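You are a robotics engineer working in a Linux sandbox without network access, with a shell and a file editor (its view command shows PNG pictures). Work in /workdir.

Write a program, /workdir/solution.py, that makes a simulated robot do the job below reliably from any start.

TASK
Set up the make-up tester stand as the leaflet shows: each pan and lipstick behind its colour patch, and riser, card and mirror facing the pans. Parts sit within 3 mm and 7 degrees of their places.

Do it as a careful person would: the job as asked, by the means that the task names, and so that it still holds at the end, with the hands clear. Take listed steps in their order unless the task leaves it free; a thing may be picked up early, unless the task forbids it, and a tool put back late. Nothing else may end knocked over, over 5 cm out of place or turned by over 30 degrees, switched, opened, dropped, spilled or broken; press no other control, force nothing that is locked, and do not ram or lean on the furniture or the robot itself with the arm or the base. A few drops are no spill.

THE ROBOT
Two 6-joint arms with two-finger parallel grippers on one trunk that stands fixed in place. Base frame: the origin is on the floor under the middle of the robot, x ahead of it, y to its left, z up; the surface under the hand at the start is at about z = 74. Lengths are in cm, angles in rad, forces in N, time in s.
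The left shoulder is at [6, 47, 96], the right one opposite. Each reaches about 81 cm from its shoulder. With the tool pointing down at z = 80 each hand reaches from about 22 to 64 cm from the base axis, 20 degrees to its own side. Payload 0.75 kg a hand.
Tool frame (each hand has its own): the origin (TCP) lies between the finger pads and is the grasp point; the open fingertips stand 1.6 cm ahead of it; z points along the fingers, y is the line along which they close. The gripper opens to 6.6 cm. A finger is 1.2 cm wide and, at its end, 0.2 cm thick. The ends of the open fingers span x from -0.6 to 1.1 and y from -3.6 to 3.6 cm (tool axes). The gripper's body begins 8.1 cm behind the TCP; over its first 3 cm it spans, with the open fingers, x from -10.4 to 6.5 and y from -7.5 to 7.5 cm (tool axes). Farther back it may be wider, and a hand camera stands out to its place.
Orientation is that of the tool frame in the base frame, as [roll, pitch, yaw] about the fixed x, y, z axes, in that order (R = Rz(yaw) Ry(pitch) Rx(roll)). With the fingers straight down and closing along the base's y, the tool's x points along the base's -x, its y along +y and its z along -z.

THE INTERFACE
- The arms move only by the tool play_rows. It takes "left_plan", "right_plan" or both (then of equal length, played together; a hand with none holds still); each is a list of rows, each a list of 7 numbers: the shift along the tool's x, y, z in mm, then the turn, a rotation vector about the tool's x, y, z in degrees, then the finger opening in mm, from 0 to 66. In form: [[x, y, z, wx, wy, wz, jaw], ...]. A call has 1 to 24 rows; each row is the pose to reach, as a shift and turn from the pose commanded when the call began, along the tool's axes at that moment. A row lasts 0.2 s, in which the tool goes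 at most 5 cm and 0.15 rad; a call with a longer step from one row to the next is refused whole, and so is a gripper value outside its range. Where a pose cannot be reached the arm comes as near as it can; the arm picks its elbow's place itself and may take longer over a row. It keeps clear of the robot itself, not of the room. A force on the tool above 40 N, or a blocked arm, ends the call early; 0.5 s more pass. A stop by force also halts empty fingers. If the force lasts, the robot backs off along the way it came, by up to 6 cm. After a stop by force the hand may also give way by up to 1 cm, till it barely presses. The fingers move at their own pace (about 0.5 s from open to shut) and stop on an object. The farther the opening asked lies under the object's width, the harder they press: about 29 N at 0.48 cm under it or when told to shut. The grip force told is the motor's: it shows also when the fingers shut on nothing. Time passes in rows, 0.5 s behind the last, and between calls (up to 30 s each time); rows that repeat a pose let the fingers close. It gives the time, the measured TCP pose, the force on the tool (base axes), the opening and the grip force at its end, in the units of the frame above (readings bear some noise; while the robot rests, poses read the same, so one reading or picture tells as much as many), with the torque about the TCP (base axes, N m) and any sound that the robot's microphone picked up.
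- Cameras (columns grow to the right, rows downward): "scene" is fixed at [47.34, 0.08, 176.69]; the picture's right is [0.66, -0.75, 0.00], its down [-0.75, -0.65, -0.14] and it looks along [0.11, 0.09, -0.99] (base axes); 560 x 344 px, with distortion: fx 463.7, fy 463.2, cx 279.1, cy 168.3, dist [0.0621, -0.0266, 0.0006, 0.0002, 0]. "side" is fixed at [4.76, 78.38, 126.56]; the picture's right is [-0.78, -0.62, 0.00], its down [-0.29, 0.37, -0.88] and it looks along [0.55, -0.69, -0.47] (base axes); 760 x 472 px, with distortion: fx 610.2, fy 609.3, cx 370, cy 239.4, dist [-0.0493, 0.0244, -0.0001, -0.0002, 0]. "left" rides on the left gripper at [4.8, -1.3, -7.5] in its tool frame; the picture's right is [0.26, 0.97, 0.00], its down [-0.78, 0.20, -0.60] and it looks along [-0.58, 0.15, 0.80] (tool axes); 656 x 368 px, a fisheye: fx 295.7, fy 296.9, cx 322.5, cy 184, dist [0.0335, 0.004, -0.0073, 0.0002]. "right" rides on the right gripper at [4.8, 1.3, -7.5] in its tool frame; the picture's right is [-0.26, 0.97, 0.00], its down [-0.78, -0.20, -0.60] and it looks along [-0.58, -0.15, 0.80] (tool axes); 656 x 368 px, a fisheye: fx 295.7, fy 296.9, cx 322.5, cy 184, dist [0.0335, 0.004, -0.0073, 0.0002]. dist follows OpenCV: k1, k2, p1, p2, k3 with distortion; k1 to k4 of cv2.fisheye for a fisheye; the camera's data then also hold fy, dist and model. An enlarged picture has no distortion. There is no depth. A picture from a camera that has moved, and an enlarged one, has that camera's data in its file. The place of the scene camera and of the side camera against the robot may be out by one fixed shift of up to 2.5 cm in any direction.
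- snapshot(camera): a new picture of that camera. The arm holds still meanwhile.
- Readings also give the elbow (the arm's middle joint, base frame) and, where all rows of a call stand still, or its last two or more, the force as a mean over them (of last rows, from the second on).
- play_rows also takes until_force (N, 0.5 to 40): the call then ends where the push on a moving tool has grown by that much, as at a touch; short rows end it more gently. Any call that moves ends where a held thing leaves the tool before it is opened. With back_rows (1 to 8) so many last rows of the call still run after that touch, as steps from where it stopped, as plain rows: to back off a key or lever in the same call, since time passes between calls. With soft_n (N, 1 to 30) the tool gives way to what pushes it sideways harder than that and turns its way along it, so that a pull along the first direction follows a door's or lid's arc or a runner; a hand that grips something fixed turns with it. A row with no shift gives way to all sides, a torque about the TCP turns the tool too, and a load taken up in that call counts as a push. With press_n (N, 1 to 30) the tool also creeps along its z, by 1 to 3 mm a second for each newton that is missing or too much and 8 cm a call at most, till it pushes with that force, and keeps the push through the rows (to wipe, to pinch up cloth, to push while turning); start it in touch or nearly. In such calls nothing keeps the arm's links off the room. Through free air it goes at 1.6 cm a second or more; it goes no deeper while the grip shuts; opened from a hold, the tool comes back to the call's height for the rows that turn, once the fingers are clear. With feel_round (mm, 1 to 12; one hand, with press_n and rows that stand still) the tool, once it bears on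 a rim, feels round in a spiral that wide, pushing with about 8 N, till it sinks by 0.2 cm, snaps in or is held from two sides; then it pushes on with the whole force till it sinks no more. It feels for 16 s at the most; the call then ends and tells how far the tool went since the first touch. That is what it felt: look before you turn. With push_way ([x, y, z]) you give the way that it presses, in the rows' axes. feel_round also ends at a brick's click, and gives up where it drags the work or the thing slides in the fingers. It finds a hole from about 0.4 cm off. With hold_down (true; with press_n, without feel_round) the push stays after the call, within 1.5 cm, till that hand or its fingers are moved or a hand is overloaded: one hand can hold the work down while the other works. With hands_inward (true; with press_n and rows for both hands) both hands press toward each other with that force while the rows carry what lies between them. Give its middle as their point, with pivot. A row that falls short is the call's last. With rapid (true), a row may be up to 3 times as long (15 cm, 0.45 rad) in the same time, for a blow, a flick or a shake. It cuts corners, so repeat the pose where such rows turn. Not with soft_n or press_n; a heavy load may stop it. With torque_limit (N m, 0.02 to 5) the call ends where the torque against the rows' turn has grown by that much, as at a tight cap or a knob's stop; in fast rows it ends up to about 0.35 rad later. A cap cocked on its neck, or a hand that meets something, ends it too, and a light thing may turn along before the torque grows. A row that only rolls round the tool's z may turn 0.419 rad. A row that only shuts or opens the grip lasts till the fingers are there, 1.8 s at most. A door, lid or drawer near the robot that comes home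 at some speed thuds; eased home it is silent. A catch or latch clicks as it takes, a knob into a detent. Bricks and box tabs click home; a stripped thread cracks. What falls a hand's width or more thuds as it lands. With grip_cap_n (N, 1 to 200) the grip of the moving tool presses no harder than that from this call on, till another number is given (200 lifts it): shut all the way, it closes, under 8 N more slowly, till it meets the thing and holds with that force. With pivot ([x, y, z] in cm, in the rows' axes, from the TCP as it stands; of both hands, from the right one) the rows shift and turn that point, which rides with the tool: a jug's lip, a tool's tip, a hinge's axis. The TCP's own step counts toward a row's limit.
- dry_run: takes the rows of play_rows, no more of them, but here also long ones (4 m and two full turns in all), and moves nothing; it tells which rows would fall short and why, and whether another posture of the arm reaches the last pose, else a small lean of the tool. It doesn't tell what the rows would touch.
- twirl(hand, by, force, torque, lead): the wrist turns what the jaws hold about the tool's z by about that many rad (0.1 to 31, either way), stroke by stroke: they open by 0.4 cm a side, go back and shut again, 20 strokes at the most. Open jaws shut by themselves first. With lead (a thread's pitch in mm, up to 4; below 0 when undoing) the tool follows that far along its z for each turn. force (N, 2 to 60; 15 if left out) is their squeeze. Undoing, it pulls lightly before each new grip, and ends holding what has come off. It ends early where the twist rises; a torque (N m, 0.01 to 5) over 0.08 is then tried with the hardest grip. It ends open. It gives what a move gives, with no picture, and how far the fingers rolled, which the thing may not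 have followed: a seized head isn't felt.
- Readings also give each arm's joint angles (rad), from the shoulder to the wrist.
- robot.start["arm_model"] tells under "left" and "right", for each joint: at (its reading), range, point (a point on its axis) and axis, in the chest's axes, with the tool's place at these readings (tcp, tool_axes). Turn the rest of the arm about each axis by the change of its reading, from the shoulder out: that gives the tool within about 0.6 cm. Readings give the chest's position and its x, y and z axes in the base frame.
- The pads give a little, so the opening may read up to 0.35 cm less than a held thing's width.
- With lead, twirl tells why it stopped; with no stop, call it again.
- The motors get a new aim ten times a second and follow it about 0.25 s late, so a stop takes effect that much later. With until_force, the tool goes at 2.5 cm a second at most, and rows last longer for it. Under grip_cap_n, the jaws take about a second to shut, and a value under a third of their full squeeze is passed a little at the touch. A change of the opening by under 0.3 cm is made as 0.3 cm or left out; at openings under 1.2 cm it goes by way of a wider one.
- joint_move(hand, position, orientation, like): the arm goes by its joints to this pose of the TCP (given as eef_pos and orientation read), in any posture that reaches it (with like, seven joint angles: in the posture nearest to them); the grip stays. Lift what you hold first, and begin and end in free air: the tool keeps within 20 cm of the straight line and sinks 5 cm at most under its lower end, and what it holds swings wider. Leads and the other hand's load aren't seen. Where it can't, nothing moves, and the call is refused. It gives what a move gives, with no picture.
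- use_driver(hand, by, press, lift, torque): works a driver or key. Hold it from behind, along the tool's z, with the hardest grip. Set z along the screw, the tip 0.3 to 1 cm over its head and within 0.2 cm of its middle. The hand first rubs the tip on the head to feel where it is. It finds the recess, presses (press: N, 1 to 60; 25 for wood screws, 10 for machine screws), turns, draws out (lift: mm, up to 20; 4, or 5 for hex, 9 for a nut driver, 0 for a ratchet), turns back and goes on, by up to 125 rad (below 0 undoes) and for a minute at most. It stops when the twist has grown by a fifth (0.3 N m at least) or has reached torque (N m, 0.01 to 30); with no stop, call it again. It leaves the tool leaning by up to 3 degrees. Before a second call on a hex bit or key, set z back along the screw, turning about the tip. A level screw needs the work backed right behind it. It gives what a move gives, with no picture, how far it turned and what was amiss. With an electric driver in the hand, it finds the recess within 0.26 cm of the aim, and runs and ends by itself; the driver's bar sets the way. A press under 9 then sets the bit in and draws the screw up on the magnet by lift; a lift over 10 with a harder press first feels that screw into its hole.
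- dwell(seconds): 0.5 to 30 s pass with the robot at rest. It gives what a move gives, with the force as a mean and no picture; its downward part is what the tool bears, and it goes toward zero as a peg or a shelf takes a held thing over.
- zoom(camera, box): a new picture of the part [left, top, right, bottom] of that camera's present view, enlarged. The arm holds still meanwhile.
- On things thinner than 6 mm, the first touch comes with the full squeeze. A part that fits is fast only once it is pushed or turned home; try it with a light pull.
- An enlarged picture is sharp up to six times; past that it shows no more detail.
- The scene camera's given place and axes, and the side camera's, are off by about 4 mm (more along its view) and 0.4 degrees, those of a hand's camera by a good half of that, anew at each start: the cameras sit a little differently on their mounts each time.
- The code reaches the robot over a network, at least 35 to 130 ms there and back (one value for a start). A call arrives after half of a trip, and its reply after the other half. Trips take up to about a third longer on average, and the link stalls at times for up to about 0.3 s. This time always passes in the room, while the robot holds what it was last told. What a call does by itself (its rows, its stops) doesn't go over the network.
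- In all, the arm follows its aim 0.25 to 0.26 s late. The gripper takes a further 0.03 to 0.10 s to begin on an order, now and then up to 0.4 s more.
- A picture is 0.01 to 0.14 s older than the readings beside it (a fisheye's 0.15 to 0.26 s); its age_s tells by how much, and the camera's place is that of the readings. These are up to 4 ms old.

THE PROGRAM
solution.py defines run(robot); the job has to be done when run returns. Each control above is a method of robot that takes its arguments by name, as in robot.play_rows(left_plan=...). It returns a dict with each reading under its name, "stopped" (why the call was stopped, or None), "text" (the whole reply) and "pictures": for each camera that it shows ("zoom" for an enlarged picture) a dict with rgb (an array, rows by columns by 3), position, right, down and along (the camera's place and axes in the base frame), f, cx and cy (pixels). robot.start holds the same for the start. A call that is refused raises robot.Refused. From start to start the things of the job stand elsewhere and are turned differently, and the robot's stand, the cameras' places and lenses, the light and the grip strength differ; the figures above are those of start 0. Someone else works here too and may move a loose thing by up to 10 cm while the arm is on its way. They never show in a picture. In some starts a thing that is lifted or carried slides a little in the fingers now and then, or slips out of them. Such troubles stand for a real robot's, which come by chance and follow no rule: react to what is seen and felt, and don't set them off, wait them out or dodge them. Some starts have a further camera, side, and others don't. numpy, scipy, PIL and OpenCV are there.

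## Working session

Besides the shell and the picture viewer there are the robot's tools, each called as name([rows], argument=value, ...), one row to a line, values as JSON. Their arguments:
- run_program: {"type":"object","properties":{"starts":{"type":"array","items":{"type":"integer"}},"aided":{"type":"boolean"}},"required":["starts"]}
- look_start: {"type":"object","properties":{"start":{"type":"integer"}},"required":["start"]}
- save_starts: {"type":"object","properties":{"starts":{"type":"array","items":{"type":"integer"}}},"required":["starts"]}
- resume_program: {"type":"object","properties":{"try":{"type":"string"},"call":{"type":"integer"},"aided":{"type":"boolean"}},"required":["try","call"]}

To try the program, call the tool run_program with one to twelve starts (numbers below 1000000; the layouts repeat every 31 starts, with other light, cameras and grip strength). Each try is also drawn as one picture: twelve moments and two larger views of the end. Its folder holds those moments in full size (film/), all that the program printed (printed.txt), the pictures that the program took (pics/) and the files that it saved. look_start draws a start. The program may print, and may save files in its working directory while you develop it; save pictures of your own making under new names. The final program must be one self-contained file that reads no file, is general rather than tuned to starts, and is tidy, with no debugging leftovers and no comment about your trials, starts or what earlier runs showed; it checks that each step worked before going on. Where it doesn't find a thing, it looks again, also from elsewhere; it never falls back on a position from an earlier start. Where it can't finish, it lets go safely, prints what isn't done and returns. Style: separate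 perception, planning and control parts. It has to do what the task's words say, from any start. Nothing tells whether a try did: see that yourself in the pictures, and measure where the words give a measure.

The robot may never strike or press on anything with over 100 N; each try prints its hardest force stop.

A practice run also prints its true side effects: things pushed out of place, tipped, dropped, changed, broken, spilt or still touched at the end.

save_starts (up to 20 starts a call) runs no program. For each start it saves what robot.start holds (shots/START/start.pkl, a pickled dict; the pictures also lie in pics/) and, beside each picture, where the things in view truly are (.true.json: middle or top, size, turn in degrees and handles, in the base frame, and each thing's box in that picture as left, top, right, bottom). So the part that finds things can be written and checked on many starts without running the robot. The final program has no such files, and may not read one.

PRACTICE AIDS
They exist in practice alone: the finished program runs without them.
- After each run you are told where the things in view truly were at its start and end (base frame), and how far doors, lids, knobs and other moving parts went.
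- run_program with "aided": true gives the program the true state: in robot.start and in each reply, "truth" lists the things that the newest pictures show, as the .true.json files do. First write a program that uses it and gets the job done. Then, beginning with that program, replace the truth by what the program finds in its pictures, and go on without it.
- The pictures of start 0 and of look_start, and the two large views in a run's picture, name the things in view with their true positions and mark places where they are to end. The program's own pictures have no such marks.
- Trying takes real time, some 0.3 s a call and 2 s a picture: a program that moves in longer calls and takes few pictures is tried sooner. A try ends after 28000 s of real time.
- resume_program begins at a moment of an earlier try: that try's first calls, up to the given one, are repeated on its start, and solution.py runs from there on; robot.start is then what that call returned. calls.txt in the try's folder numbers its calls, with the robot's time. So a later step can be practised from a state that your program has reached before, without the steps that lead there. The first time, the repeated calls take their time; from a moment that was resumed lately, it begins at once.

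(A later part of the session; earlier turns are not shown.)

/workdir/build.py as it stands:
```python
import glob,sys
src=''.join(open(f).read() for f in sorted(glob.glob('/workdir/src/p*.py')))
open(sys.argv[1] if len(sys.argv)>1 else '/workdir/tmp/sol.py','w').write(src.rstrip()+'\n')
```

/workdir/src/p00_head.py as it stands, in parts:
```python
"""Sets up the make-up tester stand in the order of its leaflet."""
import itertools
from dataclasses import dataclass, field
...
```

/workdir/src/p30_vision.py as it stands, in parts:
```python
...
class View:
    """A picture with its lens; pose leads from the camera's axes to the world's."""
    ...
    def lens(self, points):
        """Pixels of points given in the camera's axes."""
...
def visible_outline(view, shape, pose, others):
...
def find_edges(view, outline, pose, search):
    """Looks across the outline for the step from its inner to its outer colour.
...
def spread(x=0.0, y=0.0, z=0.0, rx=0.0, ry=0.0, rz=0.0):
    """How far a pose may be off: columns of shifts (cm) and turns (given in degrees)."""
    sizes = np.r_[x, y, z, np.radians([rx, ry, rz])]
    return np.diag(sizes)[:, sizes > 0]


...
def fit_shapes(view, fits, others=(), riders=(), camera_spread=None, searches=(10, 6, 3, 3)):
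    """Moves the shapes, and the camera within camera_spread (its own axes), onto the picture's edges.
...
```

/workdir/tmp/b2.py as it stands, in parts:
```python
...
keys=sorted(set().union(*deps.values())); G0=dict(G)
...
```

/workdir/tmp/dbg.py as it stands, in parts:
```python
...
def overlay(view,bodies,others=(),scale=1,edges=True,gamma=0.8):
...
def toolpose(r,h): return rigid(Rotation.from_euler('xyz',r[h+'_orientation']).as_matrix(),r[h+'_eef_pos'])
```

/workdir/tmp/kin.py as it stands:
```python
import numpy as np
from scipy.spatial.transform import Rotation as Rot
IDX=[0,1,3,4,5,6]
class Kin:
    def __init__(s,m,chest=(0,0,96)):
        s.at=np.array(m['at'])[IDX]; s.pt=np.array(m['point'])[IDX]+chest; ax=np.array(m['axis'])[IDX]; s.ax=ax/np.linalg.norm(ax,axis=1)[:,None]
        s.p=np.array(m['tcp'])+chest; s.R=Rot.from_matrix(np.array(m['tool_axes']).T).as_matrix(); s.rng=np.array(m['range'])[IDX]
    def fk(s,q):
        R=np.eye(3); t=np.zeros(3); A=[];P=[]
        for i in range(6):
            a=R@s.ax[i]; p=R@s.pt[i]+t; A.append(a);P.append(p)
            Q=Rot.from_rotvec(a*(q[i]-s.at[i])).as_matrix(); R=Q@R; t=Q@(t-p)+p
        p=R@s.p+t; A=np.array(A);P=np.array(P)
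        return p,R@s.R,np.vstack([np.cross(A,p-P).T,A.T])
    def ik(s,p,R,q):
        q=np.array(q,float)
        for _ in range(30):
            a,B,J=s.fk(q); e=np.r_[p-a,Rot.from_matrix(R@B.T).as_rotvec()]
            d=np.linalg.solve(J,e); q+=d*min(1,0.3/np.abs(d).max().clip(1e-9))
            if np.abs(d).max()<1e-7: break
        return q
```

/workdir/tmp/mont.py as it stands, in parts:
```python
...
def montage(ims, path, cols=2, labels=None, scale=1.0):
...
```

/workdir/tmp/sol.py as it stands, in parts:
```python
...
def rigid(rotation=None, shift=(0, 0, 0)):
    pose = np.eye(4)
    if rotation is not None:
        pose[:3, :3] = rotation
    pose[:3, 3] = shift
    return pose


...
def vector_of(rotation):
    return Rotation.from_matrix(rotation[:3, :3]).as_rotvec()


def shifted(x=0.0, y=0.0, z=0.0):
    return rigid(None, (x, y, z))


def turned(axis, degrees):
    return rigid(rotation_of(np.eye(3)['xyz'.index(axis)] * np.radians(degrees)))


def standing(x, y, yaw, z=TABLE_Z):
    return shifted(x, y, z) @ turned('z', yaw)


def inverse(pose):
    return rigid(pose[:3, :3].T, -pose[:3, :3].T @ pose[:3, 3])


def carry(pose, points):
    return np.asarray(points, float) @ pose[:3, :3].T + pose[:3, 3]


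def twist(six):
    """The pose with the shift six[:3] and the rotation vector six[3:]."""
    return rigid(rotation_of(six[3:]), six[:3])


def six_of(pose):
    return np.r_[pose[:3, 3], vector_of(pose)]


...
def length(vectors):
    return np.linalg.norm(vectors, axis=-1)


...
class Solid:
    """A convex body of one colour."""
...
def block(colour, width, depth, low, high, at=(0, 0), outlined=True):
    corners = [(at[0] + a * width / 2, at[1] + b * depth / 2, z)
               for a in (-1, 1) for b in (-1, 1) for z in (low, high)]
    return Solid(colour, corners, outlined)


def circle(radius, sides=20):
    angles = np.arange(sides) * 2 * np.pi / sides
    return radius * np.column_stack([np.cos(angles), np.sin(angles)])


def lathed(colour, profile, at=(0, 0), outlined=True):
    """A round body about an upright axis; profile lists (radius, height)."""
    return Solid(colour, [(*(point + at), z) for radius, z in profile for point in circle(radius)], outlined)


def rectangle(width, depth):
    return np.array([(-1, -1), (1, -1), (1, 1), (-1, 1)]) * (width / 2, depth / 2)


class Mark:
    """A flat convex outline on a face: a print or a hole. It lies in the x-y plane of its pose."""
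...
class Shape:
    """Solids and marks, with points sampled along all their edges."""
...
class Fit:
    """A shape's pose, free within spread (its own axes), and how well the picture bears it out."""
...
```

View /workdir/start0/pics/000_scene.png

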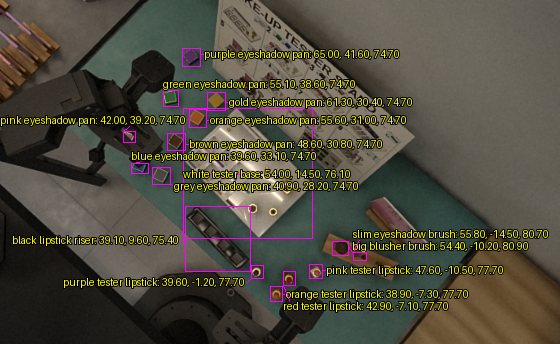

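View /workdir/start0/pics/000_side.png

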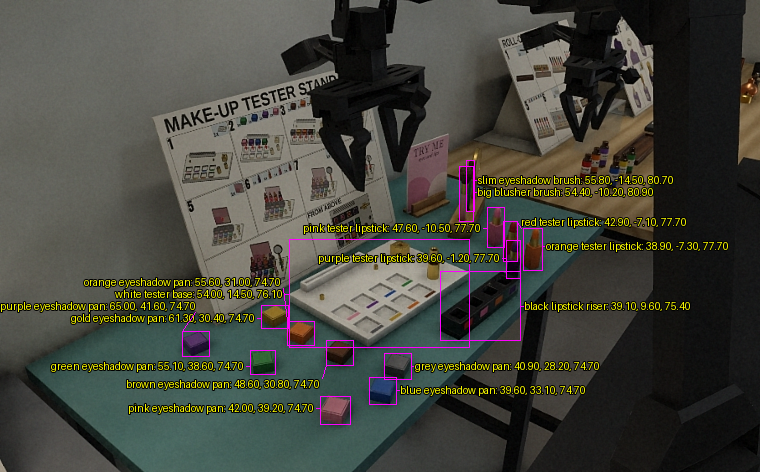

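```bash
cd /workdir && cat tmp/b2.py tmp/mont.py && python3 -c "
import pickle
s=pickle.load(open('shots/0/start.pkl','rb'))
print(s.keys()); print(s['arm_model']); print({k:v for k,v in s['pictures']['scene'].items() if k!='rgb'})
import json
print(json.dumps(json.load(open('shots/0/pics/000_scene.true.json')))[:2500])
"
```

```text
from geo import *
from scipy.spatial import cKDTree
import time
DATA=pickle.load(open('/workdir/tmp/bundle0.pkl','rb'))
class Spy(dict):
    def __init__(s,d): super().__init__(d); s.used=set()
    def __getitem__(s,k): s.used.add(k); return super().__getitem__(k)
def mk(name,g):
    k=name.split()
    return globals()[k[0]](g,*k[1:])
names=list(DATA[21][0]); deps={}
for n in names:
    sp=Spy(G); mk(n,sp); deps[n]=sp.used-{'W','bh','hu'}
keys=sorted(set().union(*deps.values())); G0=dict(G)
def FREE(n): return spread() if n=='base' else spread(.5,.5,rx=3,ry=3,rz=5) if n in('big','slim','mirror','card') else spread(.5,.5,rz=5)
for it,search in enumerate((20,12,8,5,4,3,3,3)):
    t=time.time()
    idx={k:i for i,k in enumerate(keys)}; n=len(keys); sl={}
    for st,(objs,views) in DATA.items():
        for cam in('scene','side'): sl[st,cam]=slice(n,n+6); n+=6
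        for o in objs: k=FREE(o).shape[1]; sl[st,o]=slice(n,n+k); n+=k
    H=np.eye(n); b=np.zeros(n); H[:len(keys),:len(keys)]*=1/.3**2
    shapes={o:mk(o,G) for o in names}
    pert={o:{k:mk(o,{**G,k:G[k]+.01}) for k in deps[o]} for o in names}
    CS=spread(1,1,1,.3,.3,.3); res=[]
    for st,(objs,views) in DATA.items():
        for vn,v in views:
            cam=vn.split('_')[0]
            if vn.endswith('base') and cam=='scene' and it>2: continue
            for o,po in objs.items():
                if not v.shows(v.pixels(carry(po,shapes[o].edge_points))).any(): continue
                ol=visible_outline(v,shapes[o],po,[(shapes[k],p) for k,p in objs.items() if k!=o])
                if len(ol.points)<5: continue
                px,nr,w=find_edges(v,ol,po,search)
                tc=inverse(v.pose)@po; seen=carry(tc,ol.points); miss=((px-v.lens(seen))*nr).sum(1)
                slope=np.column_stack([((v.lens(seen+1e-3*a)-v.lens(seen))*nr).sum(1)/1e-3 for a in np.eye(3)]); own=slope@tc[:3,:3]
                J=np.zeros((len(px),n)); J[:,sl[st,cam]]=-np.hstack([slope,np.cross(seen,slope)])@CS; J[:,sl[st,o]]=np.hstack([own,np.cross(ol.points,own)])@FREE(o)
                for k,s2 in pert[o].items():
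                    key=np.hstack([s2.edge_points,np.abs(s2.edge_ways)*.5]); j=cKDTree(key).query(np.hstack([ol.points,np.abs(ol.ways)*.5]))[1]
                    d=s2.edge_points[j]-ol.points; d-=(d*s2.edge_ways[j]).sum(1)[:,None]*s2.edge_ways[j]
                    J[:,idx[k]]=np.where(length(d)<.03,(d*own).sum(1)/.01,0)
                tol=max(search*.35,1); tr=w/(1+(miss/tol)**2)**2/tol**2
                H+=J.T@(tr[:,None]*J); b+=J.T@(tr*miss); res.append(np.abs(miss[w>.3]))
    x=np.linalg.solve(H,b)*(1.3 if it<6 else 1); sd=np.sqrt(np.diag(np.linalg.inv(H)))
    for k in keys: G[k]+=x[idx[k]]
    for st,(objs,views) in DATA.items():
        for vn,v in views: v.pose=v.pose@twist(CS@x[sl[st,vn.split('_')[0]]])
        for o in objs: objs[o]=objs[o]@twist(FREE(o)@x[sl[st,o]])
    print(it,np.median(np.concatenate(res)).round(2),round(time.time()-t))
print(', '.join(f'{k}={G[k]:.3f}({sd[idx[k]]*1000:.0f})' for k in G if k in idx))
for st,(objs,views) in DATA.items():
    print(st,{o:(np.round(six_of(inverse(objs['holder'])@objs[o])*[1,1,1,57,57,57],2).tolist()) for o in('big','slim','mirror')},six_of(inverse(objs['foot'])@objs['card'])*[1,1,1,57,57,57])
pickle.dump((G,DATA),open('/workdir/tmp/bundle1.pkl','wb'))
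ims=[]
for st,vn in((29,'side_holder'),(29,'side_card'),(1,'side_riser'),(1,'side_pan')):
    objs,views=DATA[st]; ims.append(overlay(dict(views)[vn],[(mk(o,G),p) for o,p in objs.items()]))
montage(ims,'/workdir/tmp/m.png')
import numpy as np, cv2
from PIL import Image, ImageDraw
def montage(ims, path, cols=2, labels=None, scale=1.0):
    ims=[np.asarray(i) for i in ims]
    if scale!=1: ims=[cv2.resize(i,None,fx=scale,fy=scale,interpolation=cv2.INTER_AREA if scale<1 else cv2.INTER_CUBIC) for i in ims]
    h=max(i.shape[0] for i in ims); w=max(i.shape[1] for i in ims)
    W=Image.new('RGB',(w*min(cols,len(ims)),h*((len(ims)+cols-1)//cols)))
    for j,i in enumerate(ims):
        im=Image.fromarray(i)
        ImageDraw.Draw(im).text((4,4),str(labels[j] if labels else j),fill='yellow')
        W.paste(im,(w*(j%cols),h*(j//cols)))
    W.save(path)
dict_keys(['stopped', 'text', 't', 'left_eef_pos', 'left_orientation', 'left_force', 'left_wrist_torque', 'left_gripper_width', 'left_finger_force', 'left_joint angles', 'left_elbow', 'right_eef_pos', 'right_orientation', 'right_force', 'right_wrist_torque', 'right_gripper_width', 'right_finger_force', 'right_joint angles', 'right_elbow', 'chest position', 'chest axes', 'pictures', 'arm_model'])
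{'left': {'at': [0.45379, 0.24382, 0.0, 1.40307, -0.00192, 1.50744, 0.45256], 'range': [[-3.05433, 3.05433], [-1.81514, 1.22173], [0.0, 0.0], [0.03491, 3.10669], [-3.05433, 3.05433], [-1.8326, 2.19911], [-3.05433, 3.05433]], 'point': [[6.0, 47.0, -4.8], [6.0, 47.0, 0.0], [6.0, 47.0, 0.0], [17.7, 41.29, 27.68], [35.63, 32.55, 26.15], [44.59, 28.18, 25.39], [44.48, 28.26, 14.92]], 'axis': [[0.0, 0.0, -1.0], [0.4383, 0.8988, 0.0], [0.0, 0.0, 0.0], [0.4383, 0.8988, 0.0], [-0.8962, 0.437, 0.0761], [0.4385, 0.8988, 0.002], [0.0106, -0.0073, 0.9999]], 'slides': [False, False, False, False, False, False, False], 'tcp': [44.39, 28.33, 5.42], 'tool_axes': [[-1.0, 0.0004, 0.0098], [0.0005, 1.0, 0.0073], [-0.0098, 0.0073, -0.9999]]}, 'right': {'at': [0.93166, 0.41836, 0.0, 1.20183, 0.00105, 1.53554, 0.93009], 'range': [[-3.05433, 3.05433], [-1.81514, 1.22173], [0.0, 0.0], [0.03491, 3.10669], [-3.05433, 3.05433], [-1.8326, 2.19911], [-3.05433, 3.05433]], 'point': [[6.0, -47.0, -4.81], [6.0, -47.0, 0.0], [6.0, -47.0, 0.0], [16.52, -32.85, 24.99], [28.43, -16.82, 24.01], [34.39, -8.8, 23.52], [34.29, -8.91, 13.04]], 'axis': [[0.0, 0.0, 1.0], [-0.8026, 0.5965, 0.0], [0.0, 0.0, 0.0], [-0.8026, 0.5965, 0.0], [0.5958, 0.8016, -0.0493], [-0.8026, 0.5966, 0.001], [-0.0092, -0.0107, -0.9999]], 'slides': [False, False, False, False, False, False, False], 'tcp': [34.21, -9.02, 3.54], 'tool_axes': [[-1.0, -0.0006, 0.0084], [-0.0007, 0.9999, -0.0107], [-0.0084, -0.0107, -0.9999]]}}
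{'position': array([4.7340e+01, 8.0000e-02, 1.7669e+02]), 'right': array([ 0.6576, -0.7534,  0.    ]), 'down': array([-0.7458, -0.651 , -0.1414]), 'along': array([ 0.1065,  0.093 , -0.99  ]), 'f': 463.7, 'cx': 279.1, 'cy': 168.3, 'fy': 463.2, 'dist': array([ 0.0621, -0.0266,  0.0006,  0.0002,  0.    ]), 'model': 'radial', 'age_s': 0.039}
{"time_s": 0.0, "things": [{"name": "white tester base", "centre": [54.0, 14.5, 76.1], "size": [24.0, 16.4, 4.2], "yaw": -94.0, "tilt": 0, "foot_top_z": [74.0, 78.2], "box": [183, 108, 312, 238]}, {"name": "black lipstick riser", "centre": [39.1, 9.6, 75.4], "size": [16.0, 3.4, 2.8], "yaw": -94.0, "tilt": 0, "foot_top_z": [74.0, 76.8], "box": [185, 206, 250, 271]}, {"name": "blue eyeshadow pan", "centre": [39.6, 33.1, 74.7], "size": [2.7, 2.7, 1.5], "yaw": -70.0, "tilt": 0, "foot_top_z": [74.0, 75.5], "box": [131, 163, 148, 173]}, {"name": "grey eyeshadow pan", "centre": [40.9, 28.2, 74.7], "size": [2.7, 2.7, 1.5], "yaw": -74.0, "tilt": 0, "foot_top_z": [74.0, 75.5], "box": [152, 167, 170, 184]}, {"name": "brown eyeshadow pan", "centre": [48.6, 30.8, 74.7], "size": [2.7, 2.7, 1.5], "yaw": -81.0, "tilt": 0, "foot_top_z": [74.0, 75.5], "box": [167, 133, 185, 150]}, {"name": "pink eyeshadow pan", "centre": [42.0, 39.2, 74.7], "size": [2.7, 2.7, 1.5], "yaw": -69.0, "tilt": 0, "foot_top_z": [74.0, 75.5], "box": [123, 131, 135, 142]}, {"name": "orange eyeshadow pan", "centre": [55.6, 31.0, 74.7], "size": [2.7, 2.7, 1.5], "yaw": 11.0, "tilt": 0, "foot_top_z": [74.0, 75.5], "box": [189, 109, 206, 127]}, {"name": "green eyeshadow pan", "centre": [55.1, 38.6, 74.7], "size": [2.7, 2.7, 1.5], "yaw": 54.0, "tilt": 0, "foot_top_z": [74.0, 75.5], "box": [163, 90, 178, 106]}, {"name": "gold eyeshadow pan", "centre": [61.3, 30.4, 74.7], "size": [2.7, 2.7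, 1.5], "yaw": 174.0, "tilt": 0, "foot_top_z": [74.0, 75.5], "box": [207, 92, 225, 110]}, {"name": "purple eyeshadow pan", "centre": [65.0, 41.6, 74.7], "size": [2.7, 2.7, 1.5], "yaw": -102.0, "tilt": 0, "foot_top_z": [74.0, 75.5], "box": [182, 48, 200, 66]}, {"name": "orange tester lipstick", "centre": [38.9, -7.3, 77.7], "size": [1.9, 1.9, 7.3], "yaw": -117.0, "tilt": 0, "foot_top_z": [74.0, 81.3], "box": [270, 286, 282, 301]}, {"name": "purple tester lipstick", "centre": [39.6, -1.2, 77.7], "size": [1.9, 1.9, 7.3], "yaw": -62.0, "tilt": 0, "foot_top_z": [74.0, 81.3], "box": [251, 265, 263, 278]}, {"name": "red tester lipstick", "centre": [42.9, -7.1, 77.7], "size": [1.9, 1.9, 7.3], "yaw": -68.0, "tilt": 0, "foot_top_z": [74.0, 81.3], "box": [283, 271, 295, 285]}, {"name": "pink tester lipstick", "centre": [47.6, -10.5, 77.7], "size": [1.9, 1.9, 7.3], "yaw": -108.0, "tilt": 0, "foot_top_z": [74.0, 81.3], "box": [309, 264, 322, 278]}, {"name": "big blusher brush", "centre": [54.4, -10.2, 80.9], "size": [2.5, 2.4, 13.0], "y
```

```bash
cd /workdir && cat > src/p20_parts.py <<'EOF'
# ---------------------------------------------------------------------------
# The kit. A part's x runs to the right and its y to the back, as seen from its front.
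# ---------------------------------------------------------------------------

PLATE_TOP = 1.6
COLUMNS = (-9.5, -5.5, -1.5, 2.5)
PAN_ROWS = ((-1.1, ('pink', 'purple', 'blue', 'green')), (-5.6, ('grey', 'gold', 'orange', 'brown')))
LIPSTICK_ROW = ('red', 'rose', 'orange', 'purple')
RISER_AT, SLOT_AT, SOCKET_AT = (-3.5, 3.5), (-3.5, 7.0), (8.6, 3.6)
BIG_TUBE_AT, SMALL_TUBE_AT = (6.8, -4.8), (10.3, -2.2)


def base_shape():
    solids = [block('white', 24, 16.4, 0.2, PLATE_TOP), block('white', 13, 1.5, PLATE_TOP, 3.0, SLOT_AT),
              block('brass', 2.35, 2.35, PLATE_TOP, 3.57, SOCKET_AT),
              lathed('brass', [(0.94, PLATE_TOP), (0.94, 4.2)], BIG_TUBE_AT),
              lathed('brass', [(0.74, PLATE_TOP), (0.74, 4.2)], SMALL_TUBE_AT)]
    solids += [lathed('brass', [(0.35, PLATE_TOP), (0.35, 2.2), (0.2, 2.4)], (RISER_AT[0] + side, RISER_AT[1]))
               for side in (-6, 6)]
    marks = [Mark(colour, 'white', rectangle(2.4, 0.55), shifted(x, y - 1.9, PLATE_TOP + 0.005))
             for y, colours in PAN_ROWS for x, colour in zip(COLUMNS, colours)]
    return Shape(solids, marks)


def pan_shape(colour):
    return Shape([block(colour, 2.67, 2.67, 0, 1.45)], step=0.12)


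def lipstick_shape(colour):
    return Shape([block(colour, 1.86, 1.86, 0, 4.14), lathed('brass', [(0.735, 4.14), (0.735, 5.55)]),
                  lathed(colour, [(0.61, 5.55), (0.61, 6.3), (0.43, 7.0), (0.15, 7.3)])], step=0.15)


def riser_shape():
    marks = [Mark(colour, 'black', rectangle(2.03, 1.15), shifted(x - RISER_AT[0], -1.705, 1.75) @ turned('x', 90))
             for x, colour in zip(COLUMNS, LIPSTICK_ROW)]
    return Shape([block('black', 16, 3.4, 0, 2.78)], marks)


def card_shape():
    return Shape([block('card', 12, 0.3, 0, 13.4)])


def mirror_shape():
    disc = [(x, side * 0.325, 9.9 + z) for side in (-1, 1) for x, z in circle(2.88, 32)]
    return Shape([block('brass', 0.8, 0.8, 0, 7.05), Solid('brass', disc)], step=0.15)


def big_brush_shape():
    return Shape([lathed('pink', [(0.6, 0), (0.6, 7.8)]), lathed('brass', [(0.64, 7.8), (0.64, 9.8)]),
                  lathed('hair', [(0.64, 9.8), (1.14, 10.6), (1.27, 11.5), (1.0, 12.4), (0.3, 12.9)])], step=0.15)


def slim_brush_shape():
    return Shape([lathed('petrol', [(0.38, 0), (0.38, 8.8)]), lathed('brass', [(0.43, 8.8), (0.43, 10.8)]),
                  lathed('hair', [(0.43, 10.8), (0.47, 11.6), (0.15, 12.5)])], step=0.15)


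def holder_shape():
    return Shape([block('wood', 15.6, 3.96, 0, 3.0)])


def foot_shape():
    return Shape([block('wood', 10, 4, 0, 0.6), block('wood', 10, 1.6, 0.6, 2.4)])


EOF
python3 build.py && cat > tmp/e1.py <<'EOF'
from dbg import *
L=pickle.load(open('/workdir/runs/007_start0/log.pkl','rb'))
print([n for n,_,_ in L])
B=base_shape(); bp=standing(54.0,14.5,-94)
out=[]; C=np.eye(4)
for n,p,r in L:
    if n.startswith('jaw'): continue
    v=View(p); best=None
    starts=[C]+([] if out else [twist([0,0,0,*np.radians([a,b,0])]) for a in(-6,-3,0,3,6) for b in(-6,-3,0,3,6)])
    for c in starts:
        v.pose=v.told_pose@c; f=Fit(B,bp); cov=fit_shapes(v,[f],camera_spread=spread(1,1,1,4,4,4),searches=(30,20,10,6,3,3))
        if best is None or f.share>best[0]: best=(f.share,v.pose,f.seen,cov)
    C=inverse(v.told_pose)@best[1]
    tool=toolpose(r,'left'); tt=best[1]@inverse(v.told_pose)@tool
    print(n,round(best[0],2),best[2],np.array(r['left_joint angles'])[[0,1,3,4,5,6]],tt[:3,3]-tool[:3,3],np.degrees(vector_of(inverse(tool)@tt)))
    out.append((r,v.told_pose,best[1],best[0],best[3]))
pickle.dump(out,open('/workdir/tmp/e1.pkl','wb'))
EOF
cd tmp && python3 e1.py
```

```text
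['left', 'left', 'left', 'left', 'left', 'left', 'left', 'left', 'left', 'left', 'left', 'left', 'left', 'left', 'left', 'left', 'left', 'left', 'left', 'left', 'left', 'left', 'left', 'left', 'left', 'left', 'left', 'left', 'left', 'left', 'left', 'left', 'left', 'left', 'left', 'jaw66', 'jaw50', 'jaw35', 'jaw27', 'jaw19', 'jaw8', 'jaw3', 'jaw0']
left 0.65 485 [ 0.66  0.62  1.51 -0.26  0.77  0.85] [ 0.62  0.68 -0.01] [-0.09  2.57 -1.68]
left 0.65 485 [ 0.67  0.62  1.47 -0.31  0.88  0.85] [ 0.57  0.7  -0.05] [ 0.03  2.83 -1.5 ]
left 0.65 554 [ 0.65  0.55  1.61 -0.25  0.77  0.78] [0.59 0.66 0.01] [ 0.03  2.85 -1.83]
left 0.65 480 [ 0.64  0.58  1.58 -0.29  0.77  0.86] [ 0.6   0.7  -0.03] [-0.26  2.72 -1.78]
left 0.63 511 [ 0.66  0.55  1.6  -0.32  0.78  0.83] [ 0.59  0.72 -0.02] [-0.09  2.66 -1.77]
left 0.66 512 [ 0.67  0.57  1.54 -0.31  0.8   0.84] [ 0.61  0.74 -0.02] [-0.06  2.71 -1.69]
left 0.59 470 [ 0.66  0.62  1.57 -0.35  0.76  0.91] [ 0.62  0.7  -0.01] [-0.75  2.91 -1.91]
left 0.67 431 [ 0.66  0.62  1.49 -0.33  0.8   0.83] [ 0.62  0.74 -0.04] [-0.01  2.72 -1.68]
left 0.73 460 [ 0.69  0.58  1.5  -0.34  0.82  0.92] [ 0.65  0.77 -0.01] [-0.27  2.77 -1.64]
left 0.77 452 [ 0.65  0.6   1.45 -0.26  0.88  0.75] [ 0.62  0.67 -0.02] [ 0.35  2.95 -1.5 ]
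left 0.24 566 [ 0.37  0.12  1.95 -0.04  1.    0.37] [0.48 0.33 0.26] [ 1.24  3.04 -1.05]
left 0.49 488 [ 0.42  0.34  1.56  0.    1.17 -0.03] [0.53 0.12 0.11] [ 2.62  2.09 -0.88]
left 0.83 517 [ 0.68  0.33  1.62 -0.25  1.1   1.07] [ 0.48  0.77 -0.03] [-0.25  3.13 -1.09]
left 0.45 289 [ 0.39  0.33  1.88 -0.09  0.85  0.67] [0.53 0.48 0.56] [-0.63  4.87 -1.71]
left 0.84 407 [ 0.55  0.4   1.55 -0.11  0.89  0.33] [0.64 0.46 0.01] [ 1.44  2.64 -1.47]
left 0.63 559 [ 0.61  0.3   2.08 -0.66  0.41  1.07] [ 0.75  0.99 -0.06] [-1.08  1.91 -2.28]
left 0.46 192 [ 0.35  0.47  1.64 -0.06  0.97  0.59] [0.42 0.61 0.68] [-0.18  3.66 -1.11]
left 0.88 80 [ 0.31  0.58  1.33 -0.01  1.23  0.81] [0.62 0.46 0.35] [-0.62  4.49 -0.75]
left 0.58 485 [ 0.41  0.32  1.63 -0.03  1.17  0.4 ] [0.49 0.3  0.06] [ 1.65  2.91 -0.74]
left 0.99 287 [ 0.66  0.36  1.66 -0.43  0.83  0.98] [ 0.6   0.97 -0.12] [-0.21  2.68 -1.69]
left 0.76 660 [ 0.75  0.41  1.64 -0.25  0.88  0.81] [0.64 0.61 0.04] [ 0.1   2.97 -1.61]
left 0.8 526 [ 0.65  0.53  1.25 -0.07  1.31  0.85] [0.6  0.49 0.19] [ 0.24  3.57 -0.66]
left 0.79 211 [ 0.47  0.56  1.52 -0.18  0.91  0.8 ] [ 0.42  0.63 -0.09] [ 0.32  2.57 -1.39]
left 0.89 134 [ 0.56  0.48  1.47 -0.33  1.1   1.21] [0.34 0.76 0.02] [-1.25  3.02 -1.11]
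left 0.52 702 [ 0.66  0.24  1.82 -0.15  0.95  0.69] [0.5  0.43 0.15] [ 0.45  3.14 -1.43]
left 0.3 585 [ 0.48  0.23  1.96 -0.02  0.89  0.17] [0.38 0.22 0.09] [ 1.99  2.29 -1.44]
left 0.65 590 [ 0.5   0.32  1.6  -0.01  1.07  0.07] [0.52 0.22 0.08] [ 2.34  2.13 -1.12]
left 0.68 684 [ 0.73  0.33  1.75 -0.26  0.83  0.74] [0.64 0.61 0.03] [ 0.23  2.89 -1.71]
left 0.84 311 [ 0.55  0.48  1.54 -0.03  0.7   0.06] [0.59 0.46 0.  ] [ 1.62  1.72 -1.8 ]
left 0.55 418 [ 0.34  0.43  1.6  -0.02  0.92  0.06] [ 0.51  0.33 -0.01] [ 1.99  2.17 -1.39]
left 0.41 641 [ 0.58  0.09  2.03 -0.17  0.91  0.82] [0.39 0.53 0.01] [ 0.21  2.81 -1.41]
left 0.53 684 [ 0.69  0.34  1.69 -0.01  1.12  0.58] [0.44 0.29 0.2 ] [ 1.19  2.95 -1.07]
left 1.0 228 [ 0.68  0.56  1.38 -0.42  0.96  1.08] [ 0.59  0.97 -0.08] [-0.45  2.94 -1.46]
left 0.53 583 [ 0.52  0.08  2.02 -0.21  0.72  0.48] [ 0.52  0.56 -0.07] [ 0.72  2.57 -1.74]
left 0.8 256 [ 0.46  0.32  1.83 -0.19  0.54  0.35] [ 0.55  0.63 -0.13] [ 0.54  2.01 -2.09]
```

```bash
cd /workdir/tmp && cat > e2.py <<'EOF'
from dbg import *
L=pickle.load(open('/workdir/runs/007_start0/log.pkl','rb'))
ims=[]
for n,p,r in L:
    if n in('jaw66','jaw35','jaw19','jaw0'):
        v=View(p); im=np.uint8(255*np.clip(v.image/1.25,0,1)**.45); ims.append(im); print(n,r['left_gripper_width'],p['rgb'].shape)
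montage(ims,'/workdir/tmp/m.png')
EOF
python3 e2.py
```

```text
jaw66 6.6 (368, 656, 3)
jaw35 3.51 (368, 656, 3)
jaw19 1.89 (368, 656, 3)
jaw0 0.0 (368, 656, 3)
```

View /workdir/tmp/m.png

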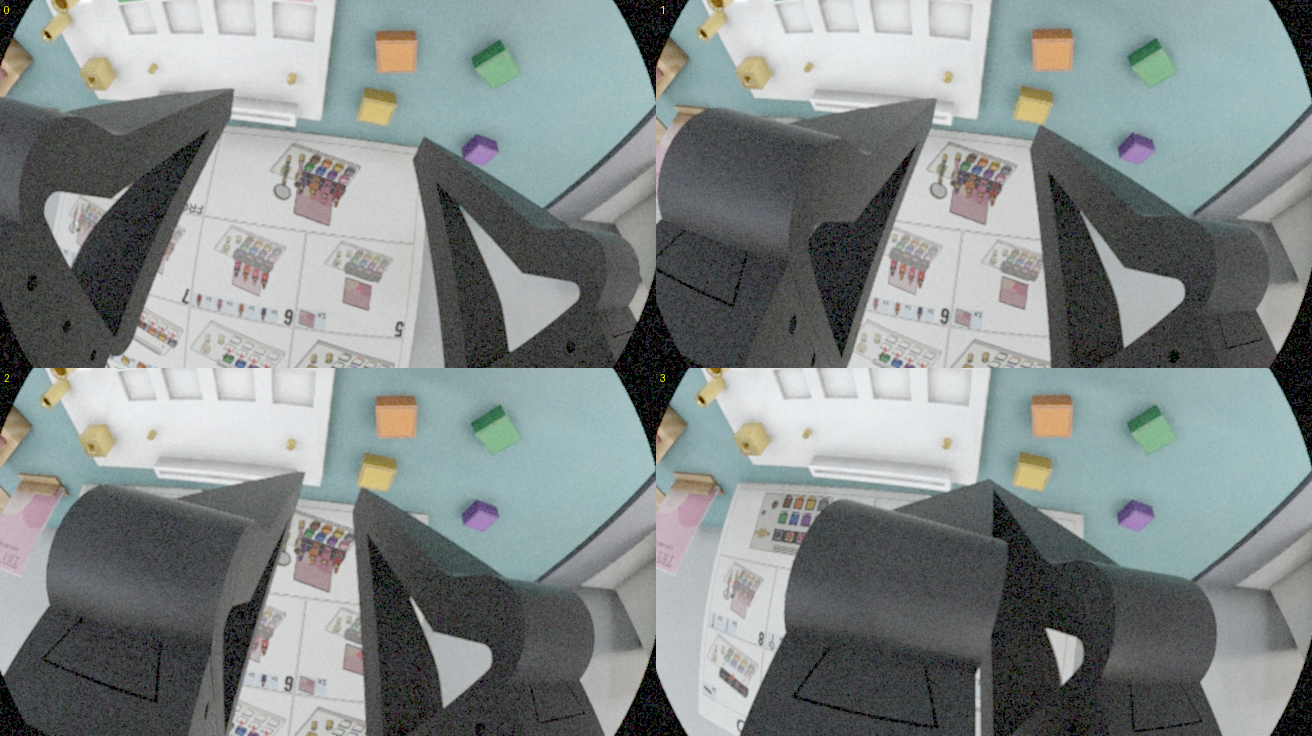

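```bash
cd /workdir/tmp && cat > f1.py <<'EOF'
from dbg import *
from scipy.spatial import cKDTree
import time
F=dict(zt=1.6,xa=-.35,xb=.85,t=.2,y0=0.0,XA=-1.9,XB=2.4,yi=.42,yo=1.9)
ZM=-3.5
def finger(g,s,w):
    P=[(x,s*(w/2+y),g['zt']) for x in(g['xa'],g['xb']) for y in(g['y0'],g['y0']+g['t'])]+[(x,s*(w/2+y),ZM) for x in(g['XA'],g['XB']) for y in(g['yi'],g['yo'])]
    return Solid('black',P)
def hand(g,w):
    sh=Shape([finger(g,s,w) for s in(-1,1)],step=.12)
    k=sh.edge_points[:,2]>-2.4
    for a in('edge_points','edge_ways','first','second','inner','outer'): setattr(sh,a,getattr(sh,a)[k])
    return sh
sets=[]
def add(items):
    out=[]
    for p,r,h in items:
        v=View(p); v.pose=v.told_pose=inverse(toolpose(r,h))@v.told_pose; out.append((v,r[h+'_gripper_width']))
    sets.append(out)
for i in range(0,40,2):
    s=pickle.load(open(f'/workdir/shots/{i}/start.pkl','rb'))
    for h in('left','right'): add([(s['pictures'][h],s,h)])
L=pickle.load(open('/workdir/runs/007_start0/log.pkl','rb'))
add([(p,r,'left') for n,p,r in L if n.startswith('jaw')])
print(sets[0][0][0].told_pose, sets[1][0][0].told_pose)
keys=[k for k in F if k not in('XA',)]; F0=dict(F)
CS=spread(.2,.2,.2,.2,.2,.2); st=np.zeros((len(sets),6))
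for it,search in enumerate((16,12,8,5,4,3,3)):
    n=len(keys)+6*len(sets); H=np.eye(n); b=np.zeros(n); H[:len(keys),:len(keys)]*=1/.15**2
    b[:len(keys)]=-np.array([F[k]-F0[k] for k in keys])/.15**2; b[len(keys):]=-st.ravel(); res=[]; cache={}
    for si,S in enumerate(sets):
        sl=slice(len(keys)+6*si,len(keys)+6*si+6)
        for v,w in S:
            if w not in cache: cache[w]=(hand(F,w),{k:hand({**F,k:F[k]+.005},w) for k in keys})
            sh,pert=cache[w]; po=np.eye(4)
            ol=visible_outline(v,sh,po,[])
            px,nr,wt=find_edges(v,ol,po,search)
            tc=inverse(v.pose); seen=carry(tc,ol.points); miss=((px-v.lens(seen))*nr).sum(1)
            slope=np.column_stack([((v.lens(seen+1e-3*a)-v.lens(seen))*nr).sum(1)/1e-3 for a in np.eye(3)]); own=slope@tc[:3,:3]
            J=np.zeros((len(px),n)); J[:,sl]=-np.hstack([slope,np.cross(seen,slope)])@CS
            for i,k in enumerate(keys):
                s2=pert[k]; key=np.hstack([s2.edge_points,np.abs(s2.edge_ways)*.5]); j=cKDTree(key).query(np.hstack([ol.points,np.abs(ol.ways)*.5]))[1]
                d=s2.edge_points[j]-ol.points; d-=(d*s2.edge_ways[j]).sum(1)[:,None]*s2.edge_ways[j]
                J[:,i]=np.where(length(d)<.02,(d*own).sum(1)/.005,0)
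            tol=max(search*.35,1); tr=wt/(1+(miss/tol)**2)**2/tol**2
            H+=J.T@(tr[:,None]*J); b+=J.T@(tr*miss); res.append(np.abs(miss[wt>.3]))
    x=np.linalg.solve(H,b); sd=np.sqrt(np.diag(np.linalg.inv(H)))
    for i,k in enumerate(keys): F[k]+=x[i]
    st+=x[len(keys):].reshape(-1,6)
    for S,s in zip(sets,st):
        for v,w in S: v.pose=v.told_pose@twist(CS@s)
    print(it,np.median(np.concatenate(res)).round(2),{k:round(float(F[k]),3) for k in F})
print(sd[:len(keys)+6],sd[-6:]); print(st.std(0),st.mean(0)); print(st[:2],st[-1])
montage([overlay(v,[(hand(F,w),np.eye(4))],gamma=.5)[:280] for v,w in (sets[3][0],sets[6][0],sets[-1][2],sets[-1][4])],'/workdir/tmp/m.png')
EOF
python3 f1.py
```

```text
[[ 0.26 -0.78 -0.58  4.79]
 [ 0.97  0.21  0.15 -1.27]
 [ 0.   -0.6   0.8  -7.43]
 [ 0.    0.    0.    1.  ]] [[-0.26 -0.78 -0.58  4.8 ]
 [ 0.97 -0.2  -0.15  1.34]
 [ 0.   -0.6   0.8  -7.44]
 [ 0.    0.    0.    1.  ]]
0 4.69 {'zt': 1.657, 'xa': -0.199, 'xb': 0.833, 't': 0.308, 'y0': 0.014, 'XA': -1.9, 'XB': 2.106, 'yi': 0.45, 'yo': 1.954}
1 0.9 {'zt': 1.675, 'xa': -0.148, 'xb': 0.836, 't': 0.246, 'y0': 0.013, 'XA': -1.9, 'XB': 1.999, 'yi': 0.47, 'yo': 2.106}
2 0.27 {'zt': 1.685, 'xa': -0.138, 'xb': 0.85, 't': 0.206, 'y0': 0.016, 'XA': -1.9, 'XB': 1.978, 'yi': 0.478, 'yo': 2.174}
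3 0.17 {'zt': 1.691, 'xa': -0.13, 'xb': 0.864, 't': 0.186, 'y0': 0.019, 'XA': -1.9, 'XB': 1.976, 'yi': 0.485, 'yo': 2.217}
4 0.12 {'zt': 1.696, 'xa': -0.125, 'xb': 0.871, 't': 0.178, 'y0': 0.022, 'XA': -1.9, 'XB': 1.977, 'yi': 0.49, 'yo': 2.237}
5 0.1 {'zt': 1.701, 'xa': -0.12, 'xb': 0.879, 't': 0.171, 'y0': 0.025, 'XA': -1.9, 'XB': 1.98, 'yi': 0.495, 'yo': 2.254}
6 0.09 {'zt': 1.703, 'xa': -0.118, 'xb': 0.882, 't': 0.169, 'y0': 0.027, 'XA': -1.9, 'XB': 1.98, 'yi': 0.497, 'yo': 2.266}
[0.03 0.02 0.02 0.02 0.01 0.02 0.01 0.04 0.15 0.17 0.15 0.71 0.83 0.35] [0.1  0.15 0.15 0.47 0.58 0.25]
[0.77 0.71 1.34 0.42 0.29 0.72] [-0.25 -0.16 -0.28  0.03  0.04  0.01]
[[-0.61  1.04  1.33 -0.19  0.11 -0.65]
 [ 0.65  0.14 -0.43  0.04  0.07  1.16]] [-0.92  1.14  1.1   0.21  1.23 -0.92]
```

View /workdir/tmp/m.png

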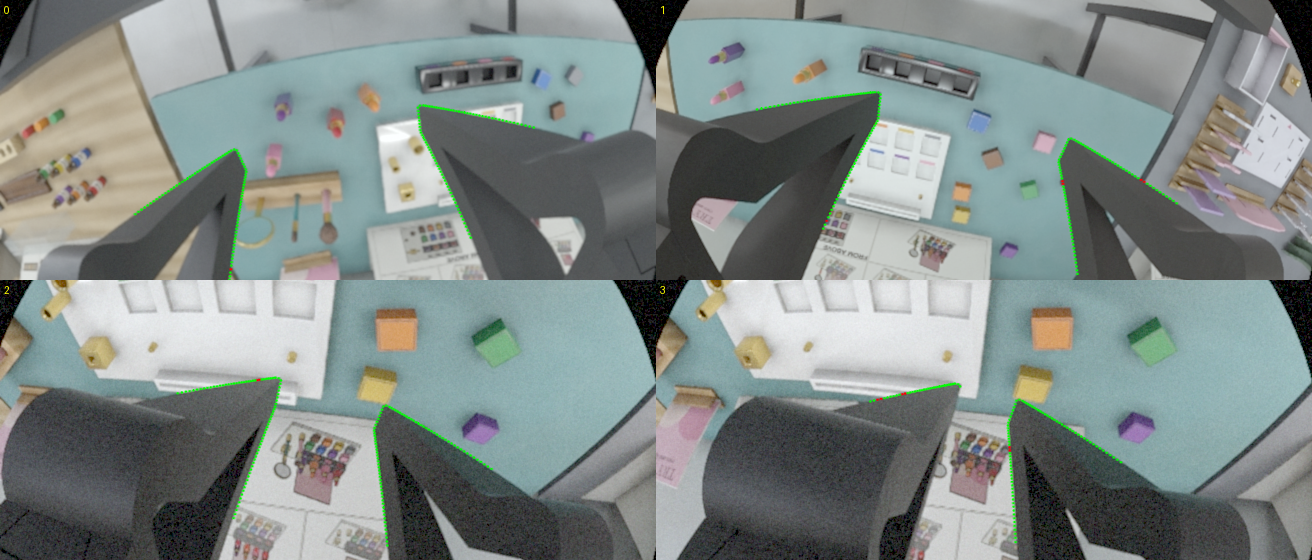

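```bash
cd /workdir
cat >> src/p20_parts.py <<'EOF'
@functools.lru_cache(maxsize=64)
def finger_shape(opening):
    """Both fingers in the tool's axes; only their wedges are outlined."""
    solids = []
    for side in (-1, 1):
        wedge = [(x, y, 1.7) for x in (-0.12, 0.88) for y in (0.027, 0.196)]
        wedge += [(x, y, -3.5) for x in (-1.22, 1.98) for y in (0.497, 2.27)]
        root = [(x, y, z) for x, z in ((-1.3, -3.4), (2.1, -3.4), (-2.2, -4.2), (2.95, -4.2), (-2.2, -8.1), (2.4, -8.1),
                                       (2.95, -5.4)) for y in (0.49, 2.55)]
        solids += [Solid('black', [(x, side * (opening / 2 + y), z) for x, y, z in corners], corners is wedge)
                   for corners in (wedge, root)]
    return Shape(solids, step=0.15)


EOF
sed -i 's/^import itertools/import functools\nimport itertools/' src/p00_head.py && python3 build.py && cat > tmp/e3.py <<'EOF'
from dbg import *
from kin import Kin, IDX
from scipy.optimize import least_squares
L=[x for x in pickle.load(open('/workdir/runs/007_start0/log.pkl','rb'))]
S=pickle.load(open('/workdir/shots/0/start.pkl','rb')); K=Kin(S['arm_model']['left'])
O=pickle.load(open('/workdir/tmp/e1.pkl','rb'))
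# mount
n,p,r=[x for x in L if x[0]=='jaw66'][0]
v=View(p); v.pose=inverse(toolpose(r,'left'))@v.told_pose; M0=v.pose
f=Fit(finger_shape(6.6),np.eye(4)); fit_shapes(v,[f],camera_spread=spread(.2,.2,.3,.2,.2,.2),searches=(16,10,6,3,3)); M=v.pose
print('mount',six_of(inverse(M0)@M)*[1,1,1,57,57,57],f.share)
def fk(q): a,R,J=K.fk(q); return rigid(R,a)
Q=[]
for r,*_ in O:
    T=toolpose(r,'left'); q0=np.array(r['left_joint angles'])[IDX]; Q.append(K.ik(T[:3,3],T[:3,:3],q0))
Q=np.array(Q); print('ik-read',np.abs(Q-np.array([o[0]['left_joint angles'] for o in O])[:,IDX]).max(0)*1000)
cams=[o[2] for o in O]; share=np.array([o[3] for o in O]); B=base_shape(); bp=standing(54.0,14.5,-94)
def model(x,q): return standing(x[6],x[7],0,0)@fk(q+x[:6])
for rnd in range(2):
    def res(x): return np.r_[np.concatenate([six_of(inverse(model(x,q))@c@inverse(M))*[1,1,1,20,20,20] for q,c in zip(Q,cams)])/.1,x[:6]/.05,x[6:]/.05]
    x=least_squares(res,np.zeros(8),loss='cauchy').x; print(np.degrees(x[:6]),x[6:])
    if rnd: break
    cams=[]; share=[]; covs=[]
    for (n,p,r),q in zip(L,Q):
        v=View(p); v.pose=model(x,q)@M; f=Fit(B,bp)
        covs.append(fit_shapes(v,[f],riders=[(finger_shape(round(r['left_gripper_width'],1)),inverse(M))],camera_spread=spread(.5,.5,.5,1.5,1.5,1.5),searches=(10,6,3,3,3))); cams.append(v.pose); share.append(f.share)
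prev=Q[0]
D=[]
for q,c,s,cv in zip(Q,cams,share,covs):
    T=c@inverse(M); qt=K.ik(T[:3,3],T[:3,:3],q); D.append(qt-q)
    print(round(s,2),q,np.sign(q-prev).astype(int),np.round((qt-q)*1000).astype(int),six_of(inverse(model(x,q))@T)*[1,1,1,57,57,57],np.sqrt(np.diag(cv))[:3].max().round(2)); prev=q
pickle.dump((Q,np.array(D),cams,covs,M),open('e3.pkl','wb'))
EOF
cd tmp && python3 e3.py
```

```text
mount [-0.1   0.22  0.28 -0.03  0.02 -0.13] 0.5986394557823129
ik-read [1.44 1.76 2.2  2.94 2.81 3.06]
[-0.48 -0.21 -0.15  2.78  2.28 -0.79] [0.94 0.42]
[-0.62 -0.23 -0.12  2.75  2.31 -0.89] [0.89 0.29]
0.84 [ 0.66  0.62  1.51 -0.26  0.77  0.85] [0 0 0 0 0 0] [-26  12 -31  55  48 -37] [ 0.01 -0.06  0.01  0.11 -0.06  0.01] 0.05
0.86 [ 0.67  0.62  1.47 -0.31  0.89  0.85] [ 1 -1 -1 -1  1 -1] [-25  13 -32  51  50 -34] [ 0.03 -0.06  0.02 -0.03 -0.05 -0.04] 0.06
0.84 [ 0.65  0.55  1.61 -0.25  0.77  0.78] [-1 -1  1  1 -1 -1] [-27  13 -34  59  56 -39] [ 0.03 -0.08 -0.04  0.02  0.25 -0.1 ] 0.05
0.82 [ 0.64  0.58  1.58 -0.3   0.77  0.86] [-1  1 -1 -1  1  1] [-24  15 -36  54  56 -35] [ 0.06 -0.11  0.02 -0.18  0.15 -0.03] 0.06
0.83 [ 0.66  0.55  1.6  -0.32  0.78  0.84] [ 1 -1  1 -1  1 -1] [-26  14 -35  56  54 -38] [ 0.   -0.1  -0.02 -0.06  0.1  -0.01] 0.06
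0.85 [ 0.67  0.57  1.54 -0.31  0.8   0.85] [ 1  1 -1  1  1  1] [-26  11 -31  58  49 -41] [ 0.02 -0.07 -0.05  0.12  0.05  0.06] 0.05
0.85 [ 0.66  0.62  1.57 -0.35  0.76  0.91] [-1  1  1 -1 -1  1] [-24  16 -40  56  62 -36] [ 0.04 -0.11 -0.01 -0.31  0.28 -0.14] 0.05
0.87 [ 0.66  0.62  1.49 -0.33  0.8   0.83] [-1 -1 -1  1  1 -1] [-26  11 -30  57  46 -40] [ 0.03 -0.06 -0.02  0.17 -0.04  0.08] 0.05
0.94 [ 0.69  0.58  1.5  -0.34  0.82  0.92] [ 1 -1  1 -1  1  1] [-26  12 -32  57  49 -41] [-0.   -0.08 -0.02  0.09  0.03  0.06] 0.05
0.99 [ 0.65  0.6   1.44 -0.25  0.88  0.75] [-1  1 -1  1  1 -1] [-27  13 -35  57  51 -41] [-0.03 -0.03 -0.03  0.15  0.05  0.11] 0.06
0.46 [ 0.37  0.12  1.95 -0.04  1.01  0.37] [-1 -1  1  1  1 -1] [-31  18 -36  45  59 -36] [-0.01  0.21 -0.12 -0.3   0.28  0.13] 0.26
0.91 [ 0.42  0.34  1.57  0.    1.17 -0.03] [ 1  1 -1  1  1 -1] [-25  24 -43  44  57 -26] [-0.07  0.13  0.07 -0.24  0.18 -0.12] 0.2
0.9 [ 0.68  0.33  1.62 -0.25  1.1   1.07] [ 1 -1  1 -1 -1  1] [-34  11 -27  55  43 -43] [-0.13  0.07  0.01  0.24  0.15 -0.03] 0.11
0.91 [ 0.39  0.33  1.88 -0.09  0.85  0.67] [-1  1  1  1 -1 -1] [-27  20 -43  51  69 -34] [ 0.01  0.07 -0.03 -0.37  0.61 -0.07] 0.24
0.98 [ 0.55  0.4   1.55 -0.11  0.89  0.33] [ 1  1 -1 -1  1 -1] [-30  17 -36  57  52 -41] [-0.08  0.12  0.03  0.11  0.01  0.02] 0.1
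0.87 [ 0.61  0.3   2.07 -0.65  0.41  1.06] [ 1 -1  1 -1 -1  1] [-27   7 -22  75  39 -58] [ 0.16 -0.16 -0.1   0.22  0.12  0.05] 0.05
0.95 [ 0.35  0.47  1.64 -0.06  0.96  0.59] [-1  1 -1  1  1 -1] [-27  15 -52  41  87 -33] [-0.05  0.34 -0.43 -0.82  0.58  0.27] 0.28
1.0 [ 0.31  0.58  1.33 -0.01  1.23  0.81] [-1  1 -1  1  1  1] [-23  28 -56  43  73 -22] [-0.05  0.15  0.06 -0.56  0.25 -0.19] 0.37
0.91 [ 0.41  0.32  1.63 -0.03  1.17  0.4 ] [ 1 -1  1 -1 -1 -1] [-29  22 -38  47  54 -35] [-0.1   0.19  0.1  -0.09  0.13  0.06] 0.18
0.99 [ 0.66  0.36  1.66 -0.43  0.83  0.98] [ 1  1  1 -1 -1  1] [-33   8 -20  63  34 -46] [-0.    0.1   0.01  0.42  0.03 -0.08] 0.13
0.91 [ 0.75  0.41  1.64 -0.25  0.88  0.81] [ 1  1 -1  1  1 -1] [-30  10 -30  59  50 -42] [-0.05 -0.07 -0.09  0.16  0.13 -0.02] 0.08
0.97 [ 0.65  0.53  1.26 -0.07  1.31  0.85] [-1  1 -1  1  1  1] [-31  26 -55  51  67 -34] [-0.24 -0.   -0.05 -0.08  0.3  -0.17] 0.11
0.99 [ 0.47  0.56  1.52 -0.18  0.91  0.8 ] [-1  1  1 -1 -1 -1] [-26  12 -26  50  41 -34] [ 0.06  0.11  0.1   0.19 -0.26  0.1 ] 0.11
1.0 [ 0.56  0.48  1.47 -0.33  1.1   1.21] [ 1 -1 -1 -1  1  1] [-27  19 -42  52  58 -37] [-0.04  0.02 -0.03 -0.26  0.16 -0.02] 0.29
0.77 [ 0.66  0.24  1.82 -0.15  0.95  0.69] [ 1 -1  1  1 -1 -1] [-30  13 -33  52  55 -37] [-0.05 -0.06 -0.13 -0.08  0.15 -0.01] 0.13
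0.56 [ 0.48  0.23  1.96 -0.02  0.89  0.17] [-1 -1  1  1 -1 -1] [-27  13 -24  46  42 -31] [ 0.04  0.01  0.09 -0.1  -0.2   0.04] 0.18
0.96 [ 0.5   0.32  1.6  -0.01  1.07  0.07] [ 1  1 -1  1  1 -1] [-29  19 -36  49  51 -32] [-0.06  0.13  0.06 -0.03 -0.01 -0.13] 0.12
0.83 [ 0.73  0.33  1.75 -0.26  0.83  0.74] [ 1  1  1 -1 -1  1] [-31  10 -29  60  50 -44] [-0.04 -0.06 -0.09  0.09  0.18 -0.02] 0.09
0.99 [ 0.54  0.48  1.54 -0.03  0.7   0.06] [-1  1 -1  1 -1 -1] [-27  12 -27  59  45 -40] [ 0.06  0.04 -0.01  0.08 -0.25  0.09] 0.12
0.86 [ 0.34  0.43  1.6  -0.02  0.92  0.06] [-1 -1  1  1  1 -1] [-25  22 -44  47  62 -28] [ 0.02  0.14  0.06 -0.18  0.3   0.  ] 0.16
0.67 [ 0.57  0.09  2.03 -0.17  0.91  0.82] [ 1 -1  1 -1 -1  1] [-31  10 -21  50  41 -38] [ 0.07  0.05 -0.02  0.08 -0.08 -0.01] 0.13
0.76 [ 0.69  0.34  1.69 -0.01  1.12  0.58] [ 1  1 -1  1  1 -1] [-29  12 -29  47  51 -31] [-0.06 -0.02 -0.05  0.01 -0.06 -0.1 ] 0.12
1.0 [ 0.68  0.56  1.38 -0.42  0.97  1.08] [-1  1 -1 -1 -1  1] [-30  10 -28  59  41 -43] [-0.05  0.07 -0.    0.3   0.06 -0.  ] 0.15
0.69 [ 0.51  0.08  2.02 -0.21  0.72  0.48] [-1 -1  1  1 -1 -1] [-32  13 -27  61  45 -49] [ 0.01  0.03 -0.07  0.12  0.05  0.14] 0.16
0.98 [ 0.46  0.32  1.83 -0.19  0.54  0.35] [-1  1 -1  1 -1 -1] [-26  12 -25  61  42 -43] [ 0.11 -0.01 -0.    0.08 -0.16  0.09] 0.15
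```

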